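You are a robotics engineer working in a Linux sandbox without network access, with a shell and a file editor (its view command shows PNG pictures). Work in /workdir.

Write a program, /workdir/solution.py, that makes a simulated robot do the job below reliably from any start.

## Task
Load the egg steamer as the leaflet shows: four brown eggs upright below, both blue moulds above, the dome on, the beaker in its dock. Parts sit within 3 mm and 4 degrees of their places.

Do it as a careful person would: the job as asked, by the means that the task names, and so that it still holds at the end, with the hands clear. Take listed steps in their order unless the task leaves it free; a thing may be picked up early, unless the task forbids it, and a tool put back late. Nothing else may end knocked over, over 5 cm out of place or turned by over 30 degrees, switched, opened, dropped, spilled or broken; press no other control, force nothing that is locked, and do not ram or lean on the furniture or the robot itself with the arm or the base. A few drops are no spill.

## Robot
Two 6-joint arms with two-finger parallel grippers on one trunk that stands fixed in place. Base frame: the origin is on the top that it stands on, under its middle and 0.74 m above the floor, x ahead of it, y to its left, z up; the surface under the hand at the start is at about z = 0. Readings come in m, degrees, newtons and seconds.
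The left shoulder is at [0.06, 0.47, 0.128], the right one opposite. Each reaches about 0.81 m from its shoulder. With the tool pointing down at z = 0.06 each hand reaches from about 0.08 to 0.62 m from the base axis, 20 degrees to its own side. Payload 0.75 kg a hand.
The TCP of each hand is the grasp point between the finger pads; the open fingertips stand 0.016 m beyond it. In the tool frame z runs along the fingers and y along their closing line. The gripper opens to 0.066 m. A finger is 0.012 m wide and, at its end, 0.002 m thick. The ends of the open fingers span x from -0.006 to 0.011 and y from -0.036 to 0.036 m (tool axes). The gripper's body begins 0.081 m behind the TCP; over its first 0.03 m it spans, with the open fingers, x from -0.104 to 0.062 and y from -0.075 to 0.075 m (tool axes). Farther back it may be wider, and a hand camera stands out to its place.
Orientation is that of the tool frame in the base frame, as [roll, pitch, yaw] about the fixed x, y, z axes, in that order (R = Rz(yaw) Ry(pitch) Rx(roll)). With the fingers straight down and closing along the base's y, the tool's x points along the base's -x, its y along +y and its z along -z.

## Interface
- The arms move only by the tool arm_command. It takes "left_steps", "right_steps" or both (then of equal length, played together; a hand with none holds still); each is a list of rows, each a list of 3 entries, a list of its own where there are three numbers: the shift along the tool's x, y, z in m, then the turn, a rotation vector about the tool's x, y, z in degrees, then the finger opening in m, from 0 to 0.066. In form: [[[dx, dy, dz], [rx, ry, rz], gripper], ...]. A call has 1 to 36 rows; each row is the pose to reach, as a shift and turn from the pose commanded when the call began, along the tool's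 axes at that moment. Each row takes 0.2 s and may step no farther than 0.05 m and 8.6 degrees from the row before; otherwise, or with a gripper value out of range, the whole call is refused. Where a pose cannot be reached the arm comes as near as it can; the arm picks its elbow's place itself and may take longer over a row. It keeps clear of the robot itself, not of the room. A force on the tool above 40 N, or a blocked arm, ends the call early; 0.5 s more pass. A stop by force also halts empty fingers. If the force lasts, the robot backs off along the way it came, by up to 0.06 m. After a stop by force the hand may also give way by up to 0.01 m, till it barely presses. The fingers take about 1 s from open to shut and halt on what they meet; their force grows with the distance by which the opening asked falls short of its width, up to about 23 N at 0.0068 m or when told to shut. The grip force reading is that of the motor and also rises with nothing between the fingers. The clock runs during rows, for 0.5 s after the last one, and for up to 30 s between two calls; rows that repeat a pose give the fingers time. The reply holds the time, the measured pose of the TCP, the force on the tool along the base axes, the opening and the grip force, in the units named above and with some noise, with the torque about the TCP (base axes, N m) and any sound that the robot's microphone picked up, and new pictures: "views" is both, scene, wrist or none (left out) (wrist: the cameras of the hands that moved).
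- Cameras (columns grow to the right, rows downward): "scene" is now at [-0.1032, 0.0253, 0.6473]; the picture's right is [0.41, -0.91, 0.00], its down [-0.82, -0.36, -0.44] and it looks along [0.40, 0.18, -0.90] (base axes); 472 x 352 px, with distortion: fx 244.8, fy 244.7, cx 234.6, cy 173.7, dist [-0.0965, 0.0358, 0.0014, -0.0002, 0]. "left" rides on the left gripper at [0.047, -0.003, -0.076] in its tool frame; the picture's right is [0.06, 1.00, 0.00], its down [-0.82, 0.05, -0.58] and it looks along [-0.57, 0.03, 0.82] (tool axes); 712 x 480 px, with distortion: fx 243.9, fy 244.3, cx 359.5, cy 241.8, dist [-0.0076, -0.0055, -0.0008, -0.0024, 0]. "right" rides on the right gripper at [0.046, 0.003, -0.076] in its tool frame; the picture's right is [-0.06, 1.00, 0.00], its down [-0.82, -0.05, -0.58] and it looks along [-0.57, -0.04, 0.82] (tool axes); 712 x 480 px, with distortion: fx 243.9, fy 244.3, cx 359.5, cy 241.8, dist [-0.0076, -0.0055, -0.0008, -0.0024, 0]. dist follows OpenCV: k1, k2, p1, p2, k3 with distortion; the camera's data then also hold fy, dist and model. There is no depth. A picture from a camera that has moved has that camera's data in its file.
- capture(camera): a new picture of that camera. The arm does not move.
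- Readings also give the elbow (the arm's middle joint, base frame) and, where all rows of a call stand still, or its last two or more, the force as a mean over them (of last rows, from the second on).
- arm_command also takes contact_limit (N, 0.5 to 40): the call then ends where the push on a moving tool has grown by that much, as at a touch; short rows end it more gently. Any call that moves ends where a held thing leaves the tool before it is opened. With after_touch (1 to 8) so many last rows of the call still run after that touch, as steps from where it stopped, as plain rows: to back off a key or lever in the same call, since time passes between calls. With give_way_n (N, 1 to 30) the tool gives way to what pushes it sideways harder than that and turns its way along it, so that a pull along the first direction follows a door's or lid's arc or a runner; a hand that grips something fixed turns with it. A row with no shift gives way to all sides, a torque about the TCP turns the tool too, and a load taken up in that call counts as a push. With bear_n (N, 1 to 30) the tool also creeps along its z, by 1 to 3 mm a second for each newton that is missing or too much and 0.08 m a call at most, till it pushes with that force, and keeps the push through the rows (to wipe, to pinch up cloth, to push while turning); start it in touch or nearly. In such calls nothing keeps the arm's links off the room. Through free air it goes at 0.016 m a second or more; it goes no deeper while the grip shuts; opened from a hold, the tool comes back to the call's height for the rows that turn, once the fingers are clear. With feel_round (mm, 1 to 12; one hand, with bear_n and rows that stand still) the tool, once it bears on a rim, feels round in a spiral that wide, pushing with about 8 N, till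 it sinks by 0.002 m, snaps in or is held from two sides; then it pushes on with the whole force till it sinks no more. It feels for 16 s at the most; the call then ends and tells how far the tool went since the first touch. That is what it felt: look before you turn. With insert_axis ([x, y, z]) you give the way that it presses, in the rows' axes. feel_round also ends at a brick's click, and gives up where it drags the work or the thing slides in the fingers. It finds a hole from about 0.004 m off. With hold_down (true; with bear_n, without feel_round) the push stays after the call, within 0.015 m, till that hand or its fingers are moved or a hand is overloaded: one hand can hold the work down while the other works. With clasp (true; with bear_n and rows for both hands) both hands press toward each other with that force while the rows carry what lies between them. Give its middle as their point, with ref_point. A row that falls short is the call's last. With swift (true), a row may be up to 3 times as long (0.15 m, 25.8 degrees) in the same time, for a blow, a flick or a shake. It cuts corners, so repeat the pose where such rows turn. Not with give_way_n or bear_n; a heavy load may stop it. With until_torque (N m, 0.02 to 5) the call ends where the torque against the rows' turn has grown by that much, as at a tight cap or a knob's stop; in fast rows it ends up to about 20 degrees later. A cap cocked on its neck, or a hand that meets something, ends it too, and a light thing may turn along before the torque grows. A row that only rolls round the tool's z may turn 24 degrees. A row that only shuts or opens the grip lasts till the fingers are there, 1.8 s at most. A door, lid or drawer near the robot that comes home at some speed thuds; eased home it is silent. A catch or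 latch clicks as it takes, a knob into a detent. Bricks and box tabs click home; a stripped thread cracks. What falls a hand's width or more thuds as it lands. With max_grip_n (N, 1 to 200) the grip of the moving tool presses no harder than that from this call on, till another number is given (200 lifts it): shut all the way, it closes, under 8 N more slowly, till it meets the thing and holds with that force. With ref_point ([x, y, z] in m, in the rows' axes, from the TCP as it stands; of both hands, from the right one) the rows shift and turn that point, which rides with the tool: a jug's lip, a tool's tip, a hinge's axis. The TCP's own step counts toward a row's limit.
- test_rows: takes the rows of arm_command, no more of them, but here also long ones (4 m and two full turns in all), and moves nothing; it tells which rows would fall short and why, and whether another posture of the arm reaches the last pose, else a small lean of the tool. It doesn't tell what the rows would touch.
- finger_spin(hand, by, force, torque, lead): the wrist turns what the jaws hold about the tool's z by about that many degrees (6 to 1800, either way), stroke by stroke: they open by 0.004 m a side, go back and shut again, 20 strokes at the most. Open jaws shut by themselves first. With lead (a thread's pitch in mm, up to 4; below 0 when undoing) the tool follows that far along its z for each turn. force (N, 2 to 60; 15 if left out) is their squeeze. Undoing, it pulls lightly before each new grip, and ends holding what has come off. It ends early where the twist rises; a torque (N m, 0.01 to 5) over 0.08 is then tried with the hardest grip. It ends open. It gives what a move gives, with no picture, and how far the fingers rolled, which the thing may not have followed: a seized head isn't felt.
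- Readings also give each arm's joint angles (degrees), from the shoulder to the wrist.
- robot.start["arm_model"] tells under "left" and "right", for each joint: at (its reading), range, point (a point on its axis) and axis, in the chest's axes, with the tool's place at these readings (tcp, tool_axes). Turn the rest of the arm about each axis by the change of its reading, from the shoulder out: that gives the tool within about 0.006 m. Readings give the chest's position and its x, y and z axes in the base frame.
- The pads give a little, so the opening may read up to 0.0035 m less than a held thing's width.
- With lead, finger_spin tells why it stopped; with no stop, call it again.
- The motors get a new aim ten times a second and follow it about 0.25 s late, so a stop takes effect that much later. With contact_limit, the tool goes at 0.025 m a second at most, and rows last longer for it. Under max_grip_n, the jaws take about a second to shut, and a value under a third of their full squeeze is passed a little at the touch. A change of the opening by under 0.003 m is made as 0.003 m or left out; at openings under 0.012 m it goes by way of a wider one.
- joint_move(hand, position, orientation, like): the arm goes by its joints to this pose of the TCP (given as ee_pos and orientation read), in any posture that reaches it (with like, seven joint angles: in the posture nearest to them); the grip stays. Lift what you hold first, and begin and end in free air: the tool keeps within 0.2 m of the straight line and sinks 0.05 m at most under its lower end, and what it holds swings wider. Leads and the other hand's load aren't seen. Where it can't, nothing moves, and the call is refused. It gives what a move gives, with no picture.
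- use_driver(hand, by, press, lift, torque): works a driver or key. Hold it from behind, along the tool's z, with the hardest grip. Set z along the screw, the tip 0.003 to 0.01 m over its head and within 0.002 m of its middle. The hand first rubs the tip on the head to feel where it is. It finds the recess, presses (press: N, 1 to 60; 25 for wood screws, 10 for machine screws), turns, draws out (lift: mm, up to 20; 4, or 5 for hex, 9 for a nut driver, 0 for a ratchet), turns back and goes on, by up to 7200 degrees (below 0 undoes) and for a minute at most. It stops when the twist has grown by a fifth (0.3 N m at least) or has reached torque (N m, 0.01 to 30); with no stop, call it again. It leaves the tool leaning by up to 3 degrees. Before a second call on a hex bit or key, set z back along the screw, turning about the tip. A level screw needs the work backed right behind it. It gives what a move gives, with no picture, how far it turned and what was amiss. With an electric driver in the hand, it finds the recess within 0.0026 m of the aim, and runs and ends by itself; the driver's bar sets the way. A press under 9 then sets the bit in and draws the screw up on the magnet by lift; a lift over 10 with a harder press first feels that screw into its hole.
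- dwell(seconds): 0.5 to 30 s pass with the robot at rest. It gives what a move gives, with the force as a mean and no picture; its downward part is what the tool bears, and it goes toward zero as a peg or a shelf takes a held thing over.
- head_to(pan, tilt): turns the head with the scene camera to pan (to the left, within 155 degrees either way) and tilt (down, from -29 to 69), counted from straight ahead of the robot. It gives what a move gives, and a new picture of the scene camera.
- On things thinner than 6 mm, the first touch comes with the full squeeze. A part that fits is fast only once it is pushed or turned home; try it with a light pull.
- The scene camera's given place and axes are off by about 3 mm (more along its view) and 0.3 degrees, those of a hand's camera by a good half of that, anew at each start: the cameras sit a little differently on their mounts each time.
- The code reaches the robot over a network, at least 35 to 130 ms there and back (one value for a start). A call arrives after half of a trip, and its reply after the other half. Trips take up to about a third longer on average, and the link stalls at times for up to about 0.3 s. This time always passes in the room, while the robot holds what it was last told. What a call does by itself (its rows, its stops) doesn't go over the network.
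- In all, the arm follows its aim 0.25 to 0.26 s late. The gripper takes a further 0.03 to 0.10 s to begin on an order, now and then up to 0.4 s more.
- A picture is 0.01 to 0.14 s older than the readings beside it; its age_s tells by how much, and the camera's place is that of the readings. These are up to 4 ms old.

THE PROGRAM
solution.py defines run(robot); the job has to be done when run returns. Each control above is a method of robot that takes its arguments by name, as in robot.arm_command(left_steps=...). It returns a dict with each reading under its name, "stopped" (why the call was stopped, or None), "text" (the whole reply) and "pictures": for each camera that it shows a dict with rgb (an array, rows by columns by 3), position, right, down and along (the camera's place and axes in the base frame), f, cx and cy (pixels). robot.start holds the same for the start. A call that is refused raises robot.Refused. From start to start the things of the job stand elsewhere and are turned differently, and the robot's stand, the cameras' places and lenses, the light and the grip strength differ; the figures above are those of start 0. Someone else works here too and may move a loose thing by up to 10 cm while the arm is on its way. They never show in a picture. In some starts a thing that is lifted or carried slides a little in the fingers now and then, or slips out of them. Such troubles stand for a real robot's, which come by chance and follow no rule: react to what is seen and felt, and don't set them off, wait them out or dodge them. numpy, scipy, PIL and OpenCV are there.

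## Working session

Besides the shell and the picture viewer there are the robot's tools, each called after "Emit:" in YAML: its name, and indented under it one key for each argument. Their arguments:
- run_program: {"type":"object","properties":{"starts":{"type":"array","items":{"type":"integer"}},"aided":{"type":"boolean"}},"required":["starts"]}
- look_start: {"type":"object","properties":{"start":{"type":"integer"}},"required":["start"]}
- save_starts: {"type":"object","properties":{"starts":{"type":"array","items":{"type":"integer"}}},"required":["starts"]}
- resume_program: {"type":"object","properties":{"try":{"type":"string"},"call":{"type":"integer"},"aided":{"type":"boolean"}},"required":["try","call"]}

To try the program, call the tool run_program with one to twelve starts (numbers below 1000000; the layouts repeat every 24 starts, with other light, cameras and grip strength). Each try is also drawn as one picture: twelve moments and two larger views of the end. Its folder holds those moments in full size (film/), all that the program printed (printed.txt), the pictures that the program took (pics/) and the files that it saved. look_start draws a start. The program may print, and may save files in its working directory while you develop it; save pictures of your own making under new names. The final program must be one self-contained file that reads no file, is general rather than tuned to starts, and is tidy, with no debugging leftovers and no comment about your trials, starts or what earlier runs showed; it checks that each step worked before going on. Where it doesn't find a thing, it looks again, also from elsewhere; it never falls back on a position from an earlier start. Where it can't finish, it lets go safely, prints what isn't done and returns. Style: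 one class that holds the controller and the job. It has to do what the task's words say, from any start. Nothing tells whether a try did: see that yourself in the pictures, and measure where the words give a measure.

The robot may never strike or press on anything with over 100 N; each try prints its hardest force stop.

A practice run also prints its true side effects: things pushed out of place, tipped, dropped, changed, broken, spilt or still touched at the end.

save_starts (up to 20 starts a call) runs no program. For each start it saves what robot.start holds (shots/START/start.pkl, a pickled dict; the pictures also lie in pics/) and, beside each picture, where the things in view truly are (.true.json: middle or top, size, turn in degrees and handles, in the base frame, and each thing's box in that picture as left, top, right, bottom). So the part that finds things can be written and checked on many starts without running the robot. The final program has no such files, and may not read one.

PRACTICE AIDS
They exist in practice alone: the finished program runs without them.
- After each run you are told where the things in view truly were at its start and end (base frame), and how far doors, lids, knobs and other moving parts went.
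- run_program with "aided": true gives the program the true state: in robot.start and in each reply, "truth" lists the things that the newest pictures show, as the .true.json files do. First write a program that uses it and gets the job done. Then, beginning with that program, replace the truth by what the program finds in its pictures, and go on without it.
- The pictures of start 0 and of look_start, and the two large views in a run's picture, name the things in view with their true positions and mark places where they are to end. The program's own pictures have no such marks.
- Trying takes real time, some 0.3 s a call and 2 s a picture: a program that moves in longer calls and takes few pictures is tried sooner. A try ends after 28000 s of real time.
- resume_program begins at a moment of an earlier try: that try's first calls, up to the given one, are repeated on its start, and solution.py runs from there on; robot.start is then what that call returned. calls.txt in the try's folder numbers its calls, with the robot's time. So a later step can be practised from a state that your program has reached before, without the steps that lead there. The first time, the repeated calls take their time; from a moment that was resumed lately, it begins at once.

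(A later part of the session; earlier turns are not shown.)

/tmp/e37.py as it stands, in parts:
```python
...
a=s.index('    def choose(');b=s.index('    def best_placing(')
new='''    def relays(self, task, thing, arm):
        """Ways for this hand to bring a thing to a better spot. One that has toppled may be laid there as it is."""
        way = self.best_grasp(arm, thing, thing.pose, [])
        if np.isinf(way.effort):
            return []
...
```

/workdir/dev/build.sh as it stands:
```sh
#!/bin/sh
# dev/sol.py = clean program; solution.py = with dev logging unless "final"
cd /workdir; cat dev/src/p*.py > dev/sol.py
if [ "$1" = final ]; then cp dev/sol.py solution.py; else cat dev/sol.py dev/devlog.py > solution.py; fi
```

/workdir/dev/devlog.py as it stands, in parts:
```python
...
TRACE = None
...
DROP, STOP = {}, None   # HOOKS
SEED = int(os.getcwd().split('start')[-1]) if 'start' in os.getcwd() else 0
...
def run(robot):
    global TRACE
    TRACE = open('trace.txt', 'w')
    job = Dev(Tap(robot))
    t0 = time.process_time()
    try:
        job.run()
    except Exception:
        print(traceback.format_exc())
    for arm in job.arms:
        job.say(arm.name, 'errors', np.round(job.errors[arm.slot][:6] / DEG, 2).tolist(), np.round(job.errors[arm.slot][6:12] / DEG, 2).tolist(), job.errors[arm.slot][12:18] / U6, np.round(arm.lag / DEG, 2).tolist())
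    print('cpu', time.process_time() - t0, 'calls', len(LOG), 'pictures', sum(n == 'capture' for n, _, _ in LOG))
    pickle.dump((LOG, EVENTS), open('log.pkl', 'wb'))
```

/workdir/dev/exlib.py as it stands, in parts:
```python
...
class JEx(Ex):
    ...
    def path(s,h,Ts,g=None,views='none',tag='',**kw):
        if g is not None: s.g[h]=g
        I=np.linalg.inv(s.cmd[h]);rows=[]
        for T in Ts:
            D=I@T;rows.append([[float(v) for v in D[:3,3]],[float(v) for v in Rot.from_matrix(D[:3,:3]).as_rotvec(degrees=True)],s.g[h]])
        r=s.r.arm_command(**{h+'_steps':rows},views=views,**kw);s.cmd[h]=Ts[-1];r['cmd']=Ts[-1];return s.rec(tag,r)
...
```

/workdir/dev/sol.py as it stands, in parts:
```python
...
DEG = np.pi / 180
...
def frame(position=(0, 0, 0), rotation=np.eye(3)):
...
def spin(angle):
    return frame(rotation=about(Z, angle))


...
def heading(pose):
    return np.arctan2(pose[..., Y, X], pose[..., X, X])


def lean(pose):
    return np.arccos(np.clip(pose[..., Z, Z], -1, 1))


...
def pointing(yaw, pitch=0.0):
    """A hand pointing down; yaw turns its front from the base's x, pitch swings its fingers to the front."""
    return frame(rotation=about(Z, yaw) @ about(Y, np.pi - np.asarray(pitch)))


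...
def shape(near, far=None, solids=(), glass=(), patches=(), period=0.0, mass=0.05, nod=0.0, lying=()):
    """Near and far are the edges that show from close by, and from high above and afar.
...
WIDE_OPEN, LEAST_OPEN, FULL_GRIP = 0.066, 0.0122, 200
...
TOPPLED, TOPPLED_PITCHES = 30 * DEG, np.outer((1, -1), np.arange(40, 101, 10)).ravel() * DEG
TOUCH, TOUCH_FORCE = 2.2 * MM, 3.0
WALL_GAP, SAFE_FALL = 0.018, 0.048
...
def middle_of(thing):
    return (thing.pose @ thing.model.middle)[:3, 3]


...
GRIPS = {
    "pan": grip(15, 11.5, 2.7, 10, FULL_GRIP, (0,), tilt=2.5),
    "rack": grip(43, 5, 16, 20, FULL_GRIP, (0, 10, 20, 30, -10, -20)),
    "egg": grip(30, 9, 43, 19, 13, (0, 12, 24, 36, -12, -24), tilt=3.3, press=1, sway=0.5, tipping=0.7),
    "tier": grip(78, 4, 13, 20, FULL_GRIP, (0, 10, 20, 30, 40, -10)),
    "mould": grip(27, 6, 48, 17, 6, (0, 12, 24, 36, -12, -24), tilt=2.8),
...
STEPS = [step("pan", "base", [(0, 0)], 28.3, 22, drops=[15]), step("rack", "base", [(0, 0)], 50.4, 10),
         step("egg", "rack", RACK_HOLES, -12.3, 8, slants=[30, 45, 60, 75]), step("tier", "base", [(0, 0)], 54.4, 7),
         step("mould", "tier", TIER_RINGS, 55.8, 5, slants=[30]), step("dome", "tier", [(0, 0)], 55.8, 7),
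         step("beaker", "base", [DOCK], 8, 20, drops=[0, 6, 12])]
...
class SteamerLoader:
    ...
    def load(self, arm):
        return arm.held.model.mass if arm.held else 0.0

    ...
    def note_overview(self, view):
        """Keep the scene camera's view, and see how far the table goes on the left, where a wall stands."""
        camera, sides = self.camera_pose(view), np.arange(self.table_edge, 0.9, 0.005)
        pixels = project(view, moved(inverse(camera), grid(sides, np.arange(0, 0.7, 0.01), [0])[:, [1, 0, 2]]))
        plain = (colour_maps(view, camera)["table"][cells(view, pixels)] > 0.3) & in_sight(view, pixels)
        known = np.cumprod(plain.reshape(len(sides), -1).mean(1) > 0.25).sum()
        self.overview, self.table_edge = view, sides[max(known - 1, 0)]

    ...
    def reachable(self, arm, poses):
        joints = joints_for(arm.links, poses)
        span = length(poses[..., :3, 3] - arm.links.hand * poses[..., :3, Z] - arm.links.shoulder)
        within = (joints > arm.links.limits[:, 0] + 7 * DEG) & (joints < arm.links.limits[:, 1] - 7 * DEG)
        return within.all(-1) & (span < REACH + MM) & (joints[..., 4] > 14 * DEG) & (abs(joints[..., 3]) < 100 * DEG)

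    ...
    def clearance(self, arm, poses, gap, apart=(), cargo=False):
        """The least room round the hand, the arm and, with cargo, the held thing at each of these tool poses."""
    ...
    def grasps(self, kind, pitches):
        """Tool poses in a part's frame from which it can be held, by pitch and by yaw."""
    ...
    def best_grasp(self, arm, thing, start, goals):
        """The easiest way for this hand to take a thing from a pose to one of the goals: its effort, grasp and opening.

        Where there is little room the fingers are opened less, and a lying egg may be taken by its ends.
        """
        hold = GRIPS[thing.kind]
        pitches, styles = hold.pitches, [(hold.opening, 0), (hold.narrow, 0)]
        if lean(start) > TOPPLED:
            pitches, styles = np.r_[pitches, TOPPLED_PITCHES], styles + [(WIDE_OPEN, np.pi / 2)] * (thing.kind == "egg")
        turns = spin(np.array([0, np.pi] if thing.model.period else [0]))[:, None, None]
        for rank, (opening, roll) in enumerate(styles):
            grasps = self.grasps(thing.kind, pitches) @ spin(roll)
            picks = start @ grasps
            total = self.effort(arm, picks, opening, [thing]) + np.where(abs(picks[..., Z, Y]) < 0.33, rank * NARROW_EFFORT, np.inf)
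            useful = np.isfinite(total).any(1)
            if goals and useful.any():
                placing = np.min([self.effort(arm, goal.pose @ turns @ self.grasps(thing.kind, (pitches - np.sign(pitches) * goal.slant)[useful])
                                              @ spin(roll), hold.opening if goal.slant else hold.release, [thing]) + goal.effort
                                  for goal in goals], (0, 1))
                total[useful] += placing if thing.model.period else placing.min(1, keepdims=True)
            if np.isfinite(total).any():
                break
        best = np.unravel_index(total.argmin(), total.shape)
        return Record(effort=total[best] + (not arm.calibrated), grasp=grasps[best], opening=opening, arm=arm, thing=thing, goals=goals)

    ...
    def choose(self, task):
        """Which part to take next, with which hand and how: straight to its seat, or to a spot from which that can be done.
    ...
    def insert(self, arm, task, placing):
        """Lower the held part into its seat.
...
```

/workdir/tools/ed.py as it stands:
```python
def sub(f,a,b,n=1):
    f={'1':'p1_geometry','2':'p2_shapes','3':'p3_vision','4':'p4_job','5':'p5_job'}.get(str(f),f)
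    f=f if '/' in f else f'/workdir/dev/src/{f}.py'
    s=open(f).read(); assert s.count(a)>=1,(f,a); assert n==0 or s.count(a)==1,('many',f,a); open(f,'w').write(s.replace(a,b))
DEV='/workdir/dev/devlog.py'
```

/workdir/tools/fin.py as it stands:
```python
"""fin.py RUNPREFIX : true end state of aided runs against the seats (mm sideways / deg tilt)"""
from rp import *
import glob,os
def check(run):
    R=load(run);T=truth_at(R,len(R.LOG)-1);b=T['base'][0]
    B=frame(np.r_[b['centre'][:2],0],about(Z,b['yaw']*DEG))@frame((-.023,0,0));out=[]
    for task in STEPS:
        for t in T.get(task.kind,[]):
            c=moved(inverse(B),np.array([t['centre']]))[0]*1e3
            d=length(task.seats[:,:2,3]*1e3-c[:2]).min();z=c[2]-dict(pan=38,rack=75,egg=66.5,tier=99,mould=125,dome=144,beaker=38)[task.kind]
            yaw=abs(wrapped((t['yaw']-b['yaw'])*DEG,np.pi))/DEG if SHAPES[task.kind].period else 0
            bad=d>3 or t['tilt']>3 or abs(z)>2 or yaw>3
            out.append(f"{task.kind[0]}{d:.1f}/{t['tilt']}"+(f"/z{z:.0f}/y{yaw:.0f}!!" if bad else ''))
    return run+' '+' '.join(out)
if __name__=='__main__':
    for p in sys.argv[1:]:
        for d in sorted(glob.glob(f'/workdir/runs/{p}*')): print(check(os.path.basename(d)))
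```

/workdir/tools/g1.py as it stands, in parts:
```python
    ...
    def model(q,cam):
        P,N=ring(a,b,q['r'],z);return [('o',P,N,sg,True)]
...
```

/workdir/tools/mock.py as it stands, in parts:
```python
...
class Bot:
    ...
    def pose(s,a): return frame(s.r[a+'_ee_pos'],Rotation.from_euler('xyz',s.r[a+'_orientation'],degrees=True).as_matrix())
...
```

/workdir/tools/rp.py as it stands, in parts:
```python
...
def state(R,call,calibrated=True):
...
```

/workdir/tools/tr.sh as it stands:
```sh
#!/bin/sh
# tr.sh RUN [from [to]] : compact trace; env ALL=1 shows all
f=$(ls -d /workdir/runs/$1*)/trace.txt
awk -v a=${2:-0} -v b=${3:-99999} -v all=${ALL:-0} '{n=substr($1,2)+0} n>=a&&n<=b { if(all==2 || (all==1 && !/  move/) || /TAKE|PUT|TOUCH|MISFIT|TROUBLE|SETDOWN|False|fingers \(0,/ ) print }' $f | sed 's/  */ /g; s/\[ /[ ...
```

```bash
cd /workdir; dev/build.sh; cat > /tmp/s36.py <<'E'
import sys; sys.path.insert(0,'/workdir/tools')
from rp import *
R=load('038_start70')
j,v=state(R,345)
e=[t for t in j.things if t.kind=='egg' and t.true['tilt']>50][0]
ev=[x for x in R.EV if x['ev']=='fit' and x['kind']=='egg' and x['call']==345][-1]
P=ev['camera']@ev['fit'].pose; P[:3,3]+=np.array(e.true['centre'])-(P@e.model.middle)[:3,3]; e.pose=P
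j.note_overview(state(R,341)[1])
for t in j.things: print(t.kind,t.lost,(t.pose[:3,3]*1e3).round(0),round(heading(t.pose)/DEG))
hold=GRIPS['egg']
pitches=np.r_[hold.pitches,TOPPLED_PITCHES]
for arm in j.arms:
  for roll,ops in ((0,(hold.opening,hold.narrow,.047)),(np.pi/2,(.066,))):
    picks=e.pose@j.grasps('egg',pitches)@spin(roll)
    flat=picks.reshape(-1,4,4);ok=j.reachable(arm,flat)&(flat[:,2,2]<-.45)&(abs(flat[:,2,1])<.33)
    for op in ops:
      room=np.full(len(flat),-1.)
      if ok.any(): room[ok]=j.clearance(arm,flat[ok],op,[e])
      room=room.reshape(picks.shape[:2]);print(arm.name,roll,round(op*1e3),[(int(p/DEG),round(r*1e3,1)) for p,r in zip(pitches,room.max(1)) if r>-1])
arm=j.arms[0]
mid=middle_of(e)
for op in (.066,.052):
  G=frame(mid)@pointing(np.arange(0,360,15)*DEG)@frame((0,0,-.009))
  print(op,(j.clearance(arm,G,op,[e])*1e3).round(0)[:12],(j.clearance(arm,G,op,[e])*1e3).round(0)[12:])
im=cv2.imread(R.pic[343]);im2=cv2.imread(R.pic[345]);cv2.imwrite('/tmp/a.png',cv2.resize(np.hstack([im,im2]),None,fx=.7,fy=.7))
E
python /tmp/s36.py
```

```text
leaflet True [9000. 9000.    0.] 0
base False [355. 196.   0.] -7
holder False [259. -29.   0.] -87
rack False [356. 195.  50.] 174
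dome False [278. 555.   0.] -81
tier False [411. -41.   0.] -93
pan False [235. 373.   0.] -96
egg False [393. 221.  38.] -110
egg False [326. 229.  38.] -77
egg False [386. 162.  38.] -65
egg False [304.  83.  30.] -153
mould False [123.   2.   0.] -8
mould False [147.  89.   0.] -125
beaker False [158. 216.   0.] -86
left 0 62 [(50, np.float64(-23.4)), (59, np.float64(-15.5)), (70, np.float64(-12.2)), (80, np.float64(-7.6)), (90, np.float64(-6.6)), (100, np.float64(-7.0)), (-50, np.float64(-17.5)), (-59, np.float64(-14.2)), (-70, np.float64(-13.8)), (-80, np.float64(-8.9)), (-90, np.float64(-7.4)), (-100, np.float64(-6.6))]
left 0 52 [(50, np.float64(-23.4)), (59, np.float64(-15.5)), (70, np.float64(-12.2)), (80, np.float64(-7.6)), (90, np.float64(-6.2)), (100, np.float64(-5.9)), (-50, np.float64(-17.5)), (-59, np.float64(-14.2)), (-70, np.float64(-13.8)), (-80, np.float64(-8.9)), (-90, np.float64(-7.4)), (-100, np.float64(-5.9))]
left 0 47 [(50, np.float64(-23.4)), (59, np.float64(-15.5)), (70, np.float64(-12.2)), (80, np.float64(-7.6)), (90, np.float64(-6.8)), (100, np.float64(-6.2)), (-50, np.float64(-17.5)), (-59, np.float64(-14.2)), (-70, np.float64(-13.8)), (-80, np.float64(-8.9)), (-90, np.float64(-7.4)), (-100, np.float64(-6.2))]
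left 1.5707963267948966 66 [(90, np.float64(-7.1)), (100, np.float64(-6.6)), (-90, np.float64(-11.9))]
right 0 62 []
right 0 52 []
right 0 47 []
right 1.5707963267948966 66 [(100, np.float64(-7.5)), (-100, np.float64(-5.4))]
0.066 [-9. -8. -7. -7. -4.  1.  0. -4. -6. -7. -8. -9.] [-9. -8. -7. -6. -3.  4.  2. -3. -7. -7. -8. -9.]
0.052 [-6. -7. -6. -6. -3.  1.  0. -3. -6. -6. -7. -6.] [-7. -7. -7. -6. -3.  4.  3. -3. -7. -7. -7. -6.]
```

View /tmp/a.png

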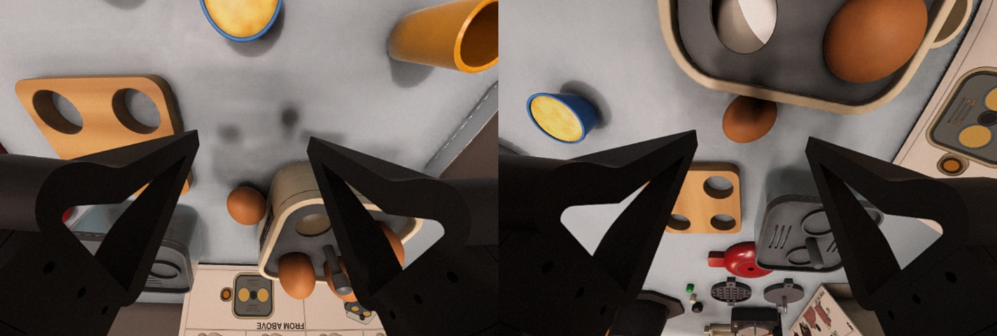

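```bash
cd /workdir; cat tools/ed.py; cat dev/build.sh; cat dev/hook.sh; python - <<'E'
import sys; sys.path.insert(0,'tools')
from ed import *
sub(5,'''        Where there is little room the fingers are opened less, and a lying egg may be taken by its ends.
        """
        hold = GRIPS[thing.kind]
        pitches, styles = hold.pitches, [(hold.opening, 0), (hold.narrow, 0)]
        if lean(start) > TOPPLED:
            pitches, styles = np.r_[pitches, TOPPLED_PITCHES], styles + [(WIDE_OPEN, np.pi / 2)] * (thing.kind == "egg")
''','''        Where there is little room the fingers are opened less, and a lying egg may be taken by its ends or askew.
        """
        hold = GRIPS[thing.kind]
        pitches, styles = hold.pitches, [(hold.opening, 0), (hold.narrow, 0)]
        if lean(start) > TOPPLED:
            pitches = np.r_[pitches, TOPPLED_PITCHES]
            styles += [(WIDE_OPEN, roll) for roll in EGG_ROLLS if thing.kind == "egg"]
''')
sub(4,'''TOUCH, TOUCH_FORCE''','''EGG_ROLLS = np.array([90, 15, -15, 75, -75, 30, -30, 60, -60, 45, -45]) * DEG
TOUCH, TOUCH_FORCE''')
E
dev/build.sh; cat >> /tmp/s36.py <<'E'
task=STEPS[2]
for t in j.things:
    if t.kind in('pan','rack'): t.seat=0
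for i,t in enumerate([t for t in j.things if t.kind=='egg' and t is not e]): t.seat=i
import time;t0=time.time();w=j.choose(task);T=e.pose@w.grasp;print(w.effort,w.opening,w.arm.name,lean(T)/DEG,heading(T)/DEG,len(w.goals),j.clearance(w.arm,T[None],w.opening,[e]),time.time()-t0)
E
python /tmp/s36.py | tail -1
```

```text
def sub(f,a,b,n=1):
    f={'1':'p1_geometry','2':'p2_shapes','3':'p3_vision','4':'p4_job','5':'p5_job'}.get(str(f),f)
    f=f if '/' in f else f'/workdir/dev/src/{f}.py'
    s=open(f).read(); assert s.count(a)>=1,(f,a); assert n==0 or s.count(a)==1,('many',f,a); open(f,'w').write(s.replace(a,b))
DEV='/workdir/dev/devlog.py'
#!/bin/sh
# dev/sol.py = clean program; solution.py = with dev logging unless "final"
cd /workdir; cat dev/src/p*.py > dev/sol.py
if [ "$1" = final ]; then cp dev/sol.py solution.py; else cat dev/sol.py dev/devlog.py > solution.py; fi
#!/bin/sh
# hook.sh "{'egg':2}" "'tier'"
cd /workdir; dev/build.sh; sed -i "s/^DROP, STOP = .*# HOOKS/DROP, STOP = $1, ${2:-None}/" solution.py; grep -n "^DROP, STOP" solution.py
38.8744703231423 0.066 left 161.25325468373663 -104.3989062216065 0 [0.] 2.7923436164855957
```

```bash
cd /workdir; python - <<'E'
import sys; sys.path.insert(0,'tools')
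from ed import *
sub(DEV,'''    global TRACE
''','''    global TRACE, EGG_ROLLS
    if DROP.get('ends') == 2 and SEED != 70:
        EGG_ROLLS = np.array([45, -45] if SEED % 2 else [30, -30, 60, -60]) * DEG
    if DROP.get('ends') == 2 and SEED == 70:
        DROP['ends'] = 0
''')
E
dev/hook.sh "{'egg':2,'ends':2,'skip':('pan',)}" "'tier'"
```

```text
1966:DROP, STOP = {'egg':2,'ends':2,'skip':('pan',)}, 'tier'
```

Emit:
run_program:
  starts: [70,71,72,73]
  aided: true

```text
start 70: the program ran to its end; ended at 565 s after 289 calls; force stops 0; side effects: none; picture: runs/039_start70/film.png
truly, at the start (base frame, m): egg steamer base middle [0.378, 0.193, 0.031], turned -7.0 degrees; water pan middle [0.235, 0.373, 0.01], turned -96.0 degrees; egg rack middle [0.409, 0.383, 0.025], turned -94.0 degrees; brown egg middle [0.172, -0.137, 0.028], turned -91.0 degrees; brown egg middle [0.291, 0.005, 0.031], turned -87.0 degrees; brown egg middle [0.227, -0.066, 0.031], turned -87.0 degrees; brown egg middle [0.295, -0.063, 0.031], turned -87.0 degrees; upper tier middle [0.411, -0.041, 0.045], turned -93.0 degrees; blue egg bite mould middle [0.123, 0.002, 0.015], turned -8.0 degrees; blue egg bite mould middle [0.147, 0.089, 0.015], turned -125.0 degrees; steamer dome middle [0.278, 0.555, 0.034], turned -81.0 degrees; water beaker middle [0.16, 0.214, 0.03], turned -87.0 degrees; waffle iron top middle [0.344, -0.19, 0.012], turned -90.0 degrees; wooden egg holder middle [0.259, -0.03, 0.01], turned -87.0 degrees; lower waffle plate middle [0.305, -0.355, 0.006], turned -90.0 degrees; lamp cap middle [0.205, -0.33, 0.008], turned -90.0 degrees
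truly, at the end (base frame, m): egg steamer base middle [0.378, 0.193, 0.031], turned -7.0 degrees; water pan middle [0.235, 0.373, 0.01], turned -96.0 degrees; egg rack middle [0.356, 0.196, 0.075], turned 174.0 degrees; brown egg middle [0.393, 0.222, 0.067], turned -102.0 degrees; brown egg middle [0.386, 0.163, 0.067], turned 91.0 degrees; brown egg middle [0.325, 0.23, 0.066], turned -54.0 degrees; brown egg middle [0.319, 0.17, 0.067], turned -2.0 degrees; upper tier middle [0.434, 0.022, 0.045], turned -94.0 degrees; blue egg bite mould middle [0.123, 0.002, 0.015], turned -8.0 degrees; blue egg bite mould middle [0.147, 0.089, 0.015], turned -125.0 degrees; steamer dome middle [0.278, 0.555, 0.034], turned -81.0 degrees; water beaker middle [0.15, 0.225, 0.03], turned -93.0 degrees; clamp knob middle [0.21, -0.45, 0.011], turned -90.0 degrees; pin cap middle [0.205, -0.39, 0.009], turned -90.0 degrees; lower waffle plate middle [0.305, -0.355, 0.006], turned -90.0 degrees; lamp cap middle [0.205, -0.33, 0.008], turned -90.0 degrees
Trouble: DEV drop
Trouble: DEV drop
Trouble: the egg isn't where it was
The steamer is loaded.
cpu 107.028387579 calls 290 pictures 115

start 71: the program ran to its end; ended at 568 s after 341 calls; force stops 0; side effects: none; picture: runs/039_start71/film.png
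truly, at the start (base frame, m): egg steamer base middle [0.334, 0.134, 0.031], turned -163.0 degrees; water pan middle [0.219, 0.329, 0.01], turned -159.0 degrees; egg rack middle [0.389, 0.333, 0.025], turned -95.0 degrees; brown egg middle [0.225, -0.032, 0.031], turned -89.0 degrees; brown egg middle [0.153, 0.014, 0.028], turned -10.0 degrees; brown egg middle [0.117, -0.116, 0.028], turned 165.0 degrees; brown egg middle [0.294, -0.099, 0.031], turned -89.0 degrees; upper tier middle [0.433, -0.072, 0.045], turned -88.0 degrees; blue egg bite mould middle [0.142, 0.109, 0.015], turned -43.0 degrees; blue egg bite mould middle [0.144, 0.2, 0.015], turned 95.0 degrees; steamer dome middle [0.382, 0.515, 0.034], turned -133.0 degrees; water beaker middle [0.199, -0.199, 0.03], turned -164.0 degrees; wooden egg holder middle [0.26, -0.065, 0.01], turned -89.0 degrees; waffle iron top middle [0.344, -0.24, 0.012], turned -90.0 degrees; leaflet middle [0.614, 0.144, 0.133], turned -89.0 degrees; lower waffle plate middle [0.305, -0.405, 0.006], turned -90.0 degrees
truly, at the end (base frame, m): egg steamer base middle [0.334, 0.134, 0.031], turned -163.0 degrees; water pan middle [0.219, 0.329, 0.01], turned -159.0 degrees; egg rack middle [0.356, 0.142, 0.075], turned -163.0 degrees; brown egg middle [0.397, 0.124, 0.067], turned -57.0 degrees; brown egg middle [0.314, 0.161, 0.066], turned -5.0 degrees; brown egg middle [0.333, 0.103, 0.066], turned 175.0 degrees; brown egg middle [0.379, 0.181, 0.067], turned -87.0 degrees; upper tier middle [0.433, -0.072, 0.045], turned -88.0 degrees; blue egg bite mould middle [0.142, 0.109, 0.015], turned -43.0 degrees; blue egg bite mould middle [0.144, 0.2, 0.015], turned 95.0 degrees; steamer dome middle [0.382, 0.515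, 0.034], turned -133.0 degrees; water beaker middle [0.199, -0.199, 0.03], turned -164.0 degrees; clamp knob middle [0.21, -0.5, 0.011], turned -90.0 degrees; pin cap middle [0.205, -0.44, 0.009], turned -90.0 degrees; lower waffle plate middle [0.305, -0.405, 0.006], turned -90.0 degrees; lamp cap middle [0.205, -0.38, 0.008], turned -90.0 degrees
Trouble: DEV drop
Trouble: DEV drop
The steamer is loaded.
cpu 115.315457235 calls 342 pictures 133

start 72: the program ran to its end; ended at 745 s after 347 calls; force stops 0; side effects: none; picture: runs/039_start72/film.png
truly, at the start (base frame, m): egg steamer base middle [0.367, 0.244, 0.031], turned -92.0 degrees; water pan middle [0.265, 0.435, 0.01], turned -90.0 degrees; egg rack middle [0.506, 0.58, 0.025], turned -165.0 degrees; brown egg middle [0.096, 0.021, 0.028], turned 125.0 degrees; brown egg middle [0.107, 0.098, 0.028], turned -41.0 degrees; brown egg middle [0.153, -0.089, 0.028], turned 26.0 degrees; brown egg middle [0.299, 0.011, 0.031], turned -90.0 degrees; upper tier middle [0.419, 0.047, 0.045], turned -86.0 degrees; blue egg bite mould middle [0.24, 0.165, 0.015], turned 22.0 degrees; blue egg bite mould middle [0.167, 0.287, 0.015], turned -49.0 degrees; steamer dome middle [0.266, 0.608, 0.034], turned 87.0 degrees; water beaker middle [0.128, 0.204, 0.03], turned 128.0 degrees; waffle iron base middle [0.382, -0.49, 0.045], turned -90.0 degrees; leaflet middle [0.619, -0.46, 0.133], turned -90.0 degrees; upper waffle plate middle [0.44, -0.305, 0.023], turned -90.0 degrees; lower waffle plate middle [0.305, -0.305, 0.006], turned -90.0 degrees
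truly, at the end (base frame, m): egg steamer base middle [0.367, 0.244, 0.031], turned -92.0 degrees; water pan middle [0.265, 0.435, 0.01], turned -90.0 degrees; egg rack middle [0.367, 0.266, 0.075], turned 88.0 degrees; brown egg middle [0.398, 0.299, 0.067], turned 142.0 degrees; brown egg middle [0.396, 0.231, 0.066], turned 69.0 degrees; brown egg middle [0.338, 0.301, 0.066], turned 88.0 degrees; brown egg middle [0.336, 0.233, 0.066], turned -48.0 degrees; upper tier middle [0.419, 0.047, 0.045], turned -86.0 degrees; blue egg bite mould middle [0.24, 0.163, 0.015], turned 26.0 degrees; blue egg bite mould middle [0.167, 0.287, 0.015], turned -49.0 degrees; steamer dome middle [0.266, 0.608, 0.034], turned 87.0 degrees; water beaker middle [0.128, 0.204, 0.03], turned 128.0 degrees; clamp knob middle [0.21, -0.4, 0.011], turned -90.0 degrees; waffle iron base middle [0.382, -0.49, 0.045], turned -90.0 degrees; pin cap middle [0.205, -0.34, 0.009], turned -90.0 degrees; drip tray middle [0.267, -0.64, 0.01], turned -90.0 degrees
Trouble: the rack isn't where it was
Trouble: DEV drop
Trouble: DEV drop
Trouble: the egg isn't where it was
The steamer is loaded.
cpu 152.557745751 calls 348 pictures 139

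start 73: the program ran to its end; ended at 714 s after 356 calls; force stops 0; side effects: none; picture: runs/039_start73/film.png
truly, at the start (base frame, m): egg steamer base middle [0.383, 0.24, 0.031], turned -81.0 degrees; water pan middle [0.242, 0.437, 0.01], turned -90.0 degrees; egg rack middle [0.428, 0.455, 0.025], turned -89.0 degrees; brown egg middle [0.162, 0.128, 0.028], turned -5.0 degrees; brown egg middle [0.284, 0.037, 0.031], turned -96.0 degrees; brown egg middle [0.209, -0.024, 0.031], turned -96.0 degrees; brown egg middle [0.106, 0.195, 0.028], turned -160.0 degrees; upper tier middle [0.428, 0.01, 0.045], turned -87.0 degrees; blue egg bite mould middle [0.223, 0.304, 0.015], turned 164.0 degrees; blue egg bite mould middle [0.11, 0.315, 0.015], turned 89.0 degrees; steamer dome middle [0.241, 0.602, 0.034], turned 6.0 degrees; water beaker middle [0.255, 0.171, 0.03], turned 167.0 degrees; waffle iron base middle [0.382, -0.49, 0.045], turned -90.0 degrees; leaflet middle [0.619, -0.46, 0.133], turned -90.0 degrees; upper waffle plate middle [0.44, -0.305, 0.023], turned -90.0 degrees; lower waffle plate middle [0.305, -0.305, 0.006], turned -90.0 degrees
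truly, at the end (base frame, m): egg steamer base middle [0.383, 0.24, 0.031], turned -81.0 degrees; water pan middle [0.242, 0.437, 0.01], turned -90.0 degrees; egg rack middle [0.379, 0.261, 0.075], turned -81.0 degrees; brown egg middle [0.404, 0.3, 0.067], turned -116.0 degrees; brown egg middle [0.344, 0.29, 0.067], turned 0.0 degrees; brown egg middle [0.355, 0.223, 0.067], turned -4.0 degrees; brown egg middle [0.414, 0.232, 0.067], turned 117.0 degrees; upper tier middle [0.428, 0.01, 0.045], turned -87.0 degrees; blue egg bite mould middle [0.223, 0.304, 0.015], turned 164.0 degrees; blue egg bite mould middle [0.11, 0.315, 0.015], turned 89.0 degrees; steamer dome middle [0.241, 0.602, 0.034], turned 6.0 degrees; water beaker middle [0.255, 0.171, 0.03], turned 167.0 degrees; clamp knob middle [0.21, -0.4, 0.011], turned -90.0 degrees; waffle iron base middle [0.382, -0.49, 0.045], turned -90.0 degrees; pin cap middle [0.205, -0.34, 0.009], turned -90.0 degrees; lower waffle plate middle [0.305, -0.305, 0.006], turned -90.0 degrees
Trouble: DEV drop
Trouble: DEV drop
Trouble: the egg isn't where it was
The steamer is loaded.
cpu 168.32633132 calls 357 pictures 144
```

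```bash
cd /workdir; python tools/fin.py 039 | sed -E 's/ [ptmdb][0-9.]+\/[0-9]+\/z[^ ]*//g'; for s in 70 71 72 73; do echo == $s; tools/tr.sh 039_start$s | grep -E "fingers \(0, 13|TROUBLE|SETDOWN|STANCE" | sed -E 's/^\[([0-9]+) t[0-9]+\]/\1/; s/fingers \(0, 13\) //' | cut -c1-50 | tr '\n' ';'; echo; done
```

```text
039_start70 r0.9/0 e1.2/1 e0.3/2 e0.7/1 e1.3/1
039_start71 r1.3/0 e2.0/0 e1.8/3 e1.7/1 e1.2/0
039_start72 r1.3/0 e1.2/1 e1.1/1 e1.4/0 e1.3/0
039_start73 r1.8/0 e1.4/0 e1.7/0 e1.9/0 e1.0/0
== 70
42 gap 0.042 11.2;48 TROUBLE DEV drop;62 gap 0.0416 12.6;91 gap 0.0421 11.2;93 SETDOWN left egg 41;107 gap 0.0421 10.9;131 gap 0.0414 12.0;137 TROUBLE DEV drop;140 TROUBLE the egg isn't where it was;156 STANCE TAKE egg 108 -> 88 -48 | true [312. 57.;172 gap 0.0416 12.7;196 gap 0.0421 10.8;198 SETDOWN left egg 43;217 gap 0.0416 11.3;246 gap 0.0418 10.7;272 gap 0.042 11.4;
== 71
51 gap 0.0416 11.9;57 TROUBLE DEV drop;64 STANCE TAKE egg 104 -> 96 -27 | true [337. 240.;71 gap 0.0478 11.5;73 SETDOWN left egg 43;92 gap 0.0416 12.3;120 gap 0.0418 11.3;122 SETDOWN left egg 46;138 gap 0.0418 11.7;166 gap 0.0416 12.3;172 TROUBLE DEV drop;188 gap 0.0482 12.1;214 gap 0.0416 10.6;241 gap 0.042 12.1;243 SETDOWN left egg 46;257 gap 0.0412 10.7;282 gap 0.0408 11.6;284 SETDOWN left egg 48;298 gap 0.0416 12.3;324 gap 0.0416 12.4;
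== 72
12 TROUBLE the rack isn't where it was;46 gap 0.0418 12.6;52 TROUBLE DEV drop;64 gap 0.044 12.6;66 SETDOWN left egg 42;81 gap 0.0416 11.9;87 TROUBLE DEV drop;94 STANCE TAKE egg 0 -> 101 167 | true [23. 105. 2;107 TROUBLE the egg isn't where it was;134 gap 0.0418 12.6;136 SETDOWN left egg 41;158 gap 0.0449 12.2;172 STANCE TAKE egg 75 -> 102 151 | true [341. 301;182 gap 0.042 11.4;212 gap 0.042 11.6;236 gap 0.0416 11.1;238 SETDOWN left egg 41;256 gap 0.0418 11.3;281 gap 0.0416 11.0;306 gap 0.0418 10.4;330 gap 0.0418 10.4;
== 73
42 gap 0.0417 12.8;48 TROUBLE DEV drop;51 STANCE TAKE egg 48 -> 55 -159 | true [284. 37. ;60 gap 0.0413 11.4;62 SETDOWN left egg 41;76 gap 0.0417 12.7;82 TROUBLE DEV drop;87 STANCE TAKE egg 0 -> 106 62 | true [73. 144. 22;91 STANCE TAKE egg 0 -> 96 85 | true [108. -21. 22;95 TROUBLE the egg isn't where it was;120 gap 0.0421 10.4;145 gap 0.0417 10.7;147 SETDOWN left egg 39;166 gap 0.046 11.5;191 gap 0.0417 12.2;193 SETDOWN left egg 40;211 gap 0.0468 11.6;237 gap 0.0421 11.1;239 SETDOWN left egg 42;260 gap 0.0417 12.2;284 gap 0.0417 11.4;314 gap 0.0417 10.9;339 gap 0.0413 12.8;
```

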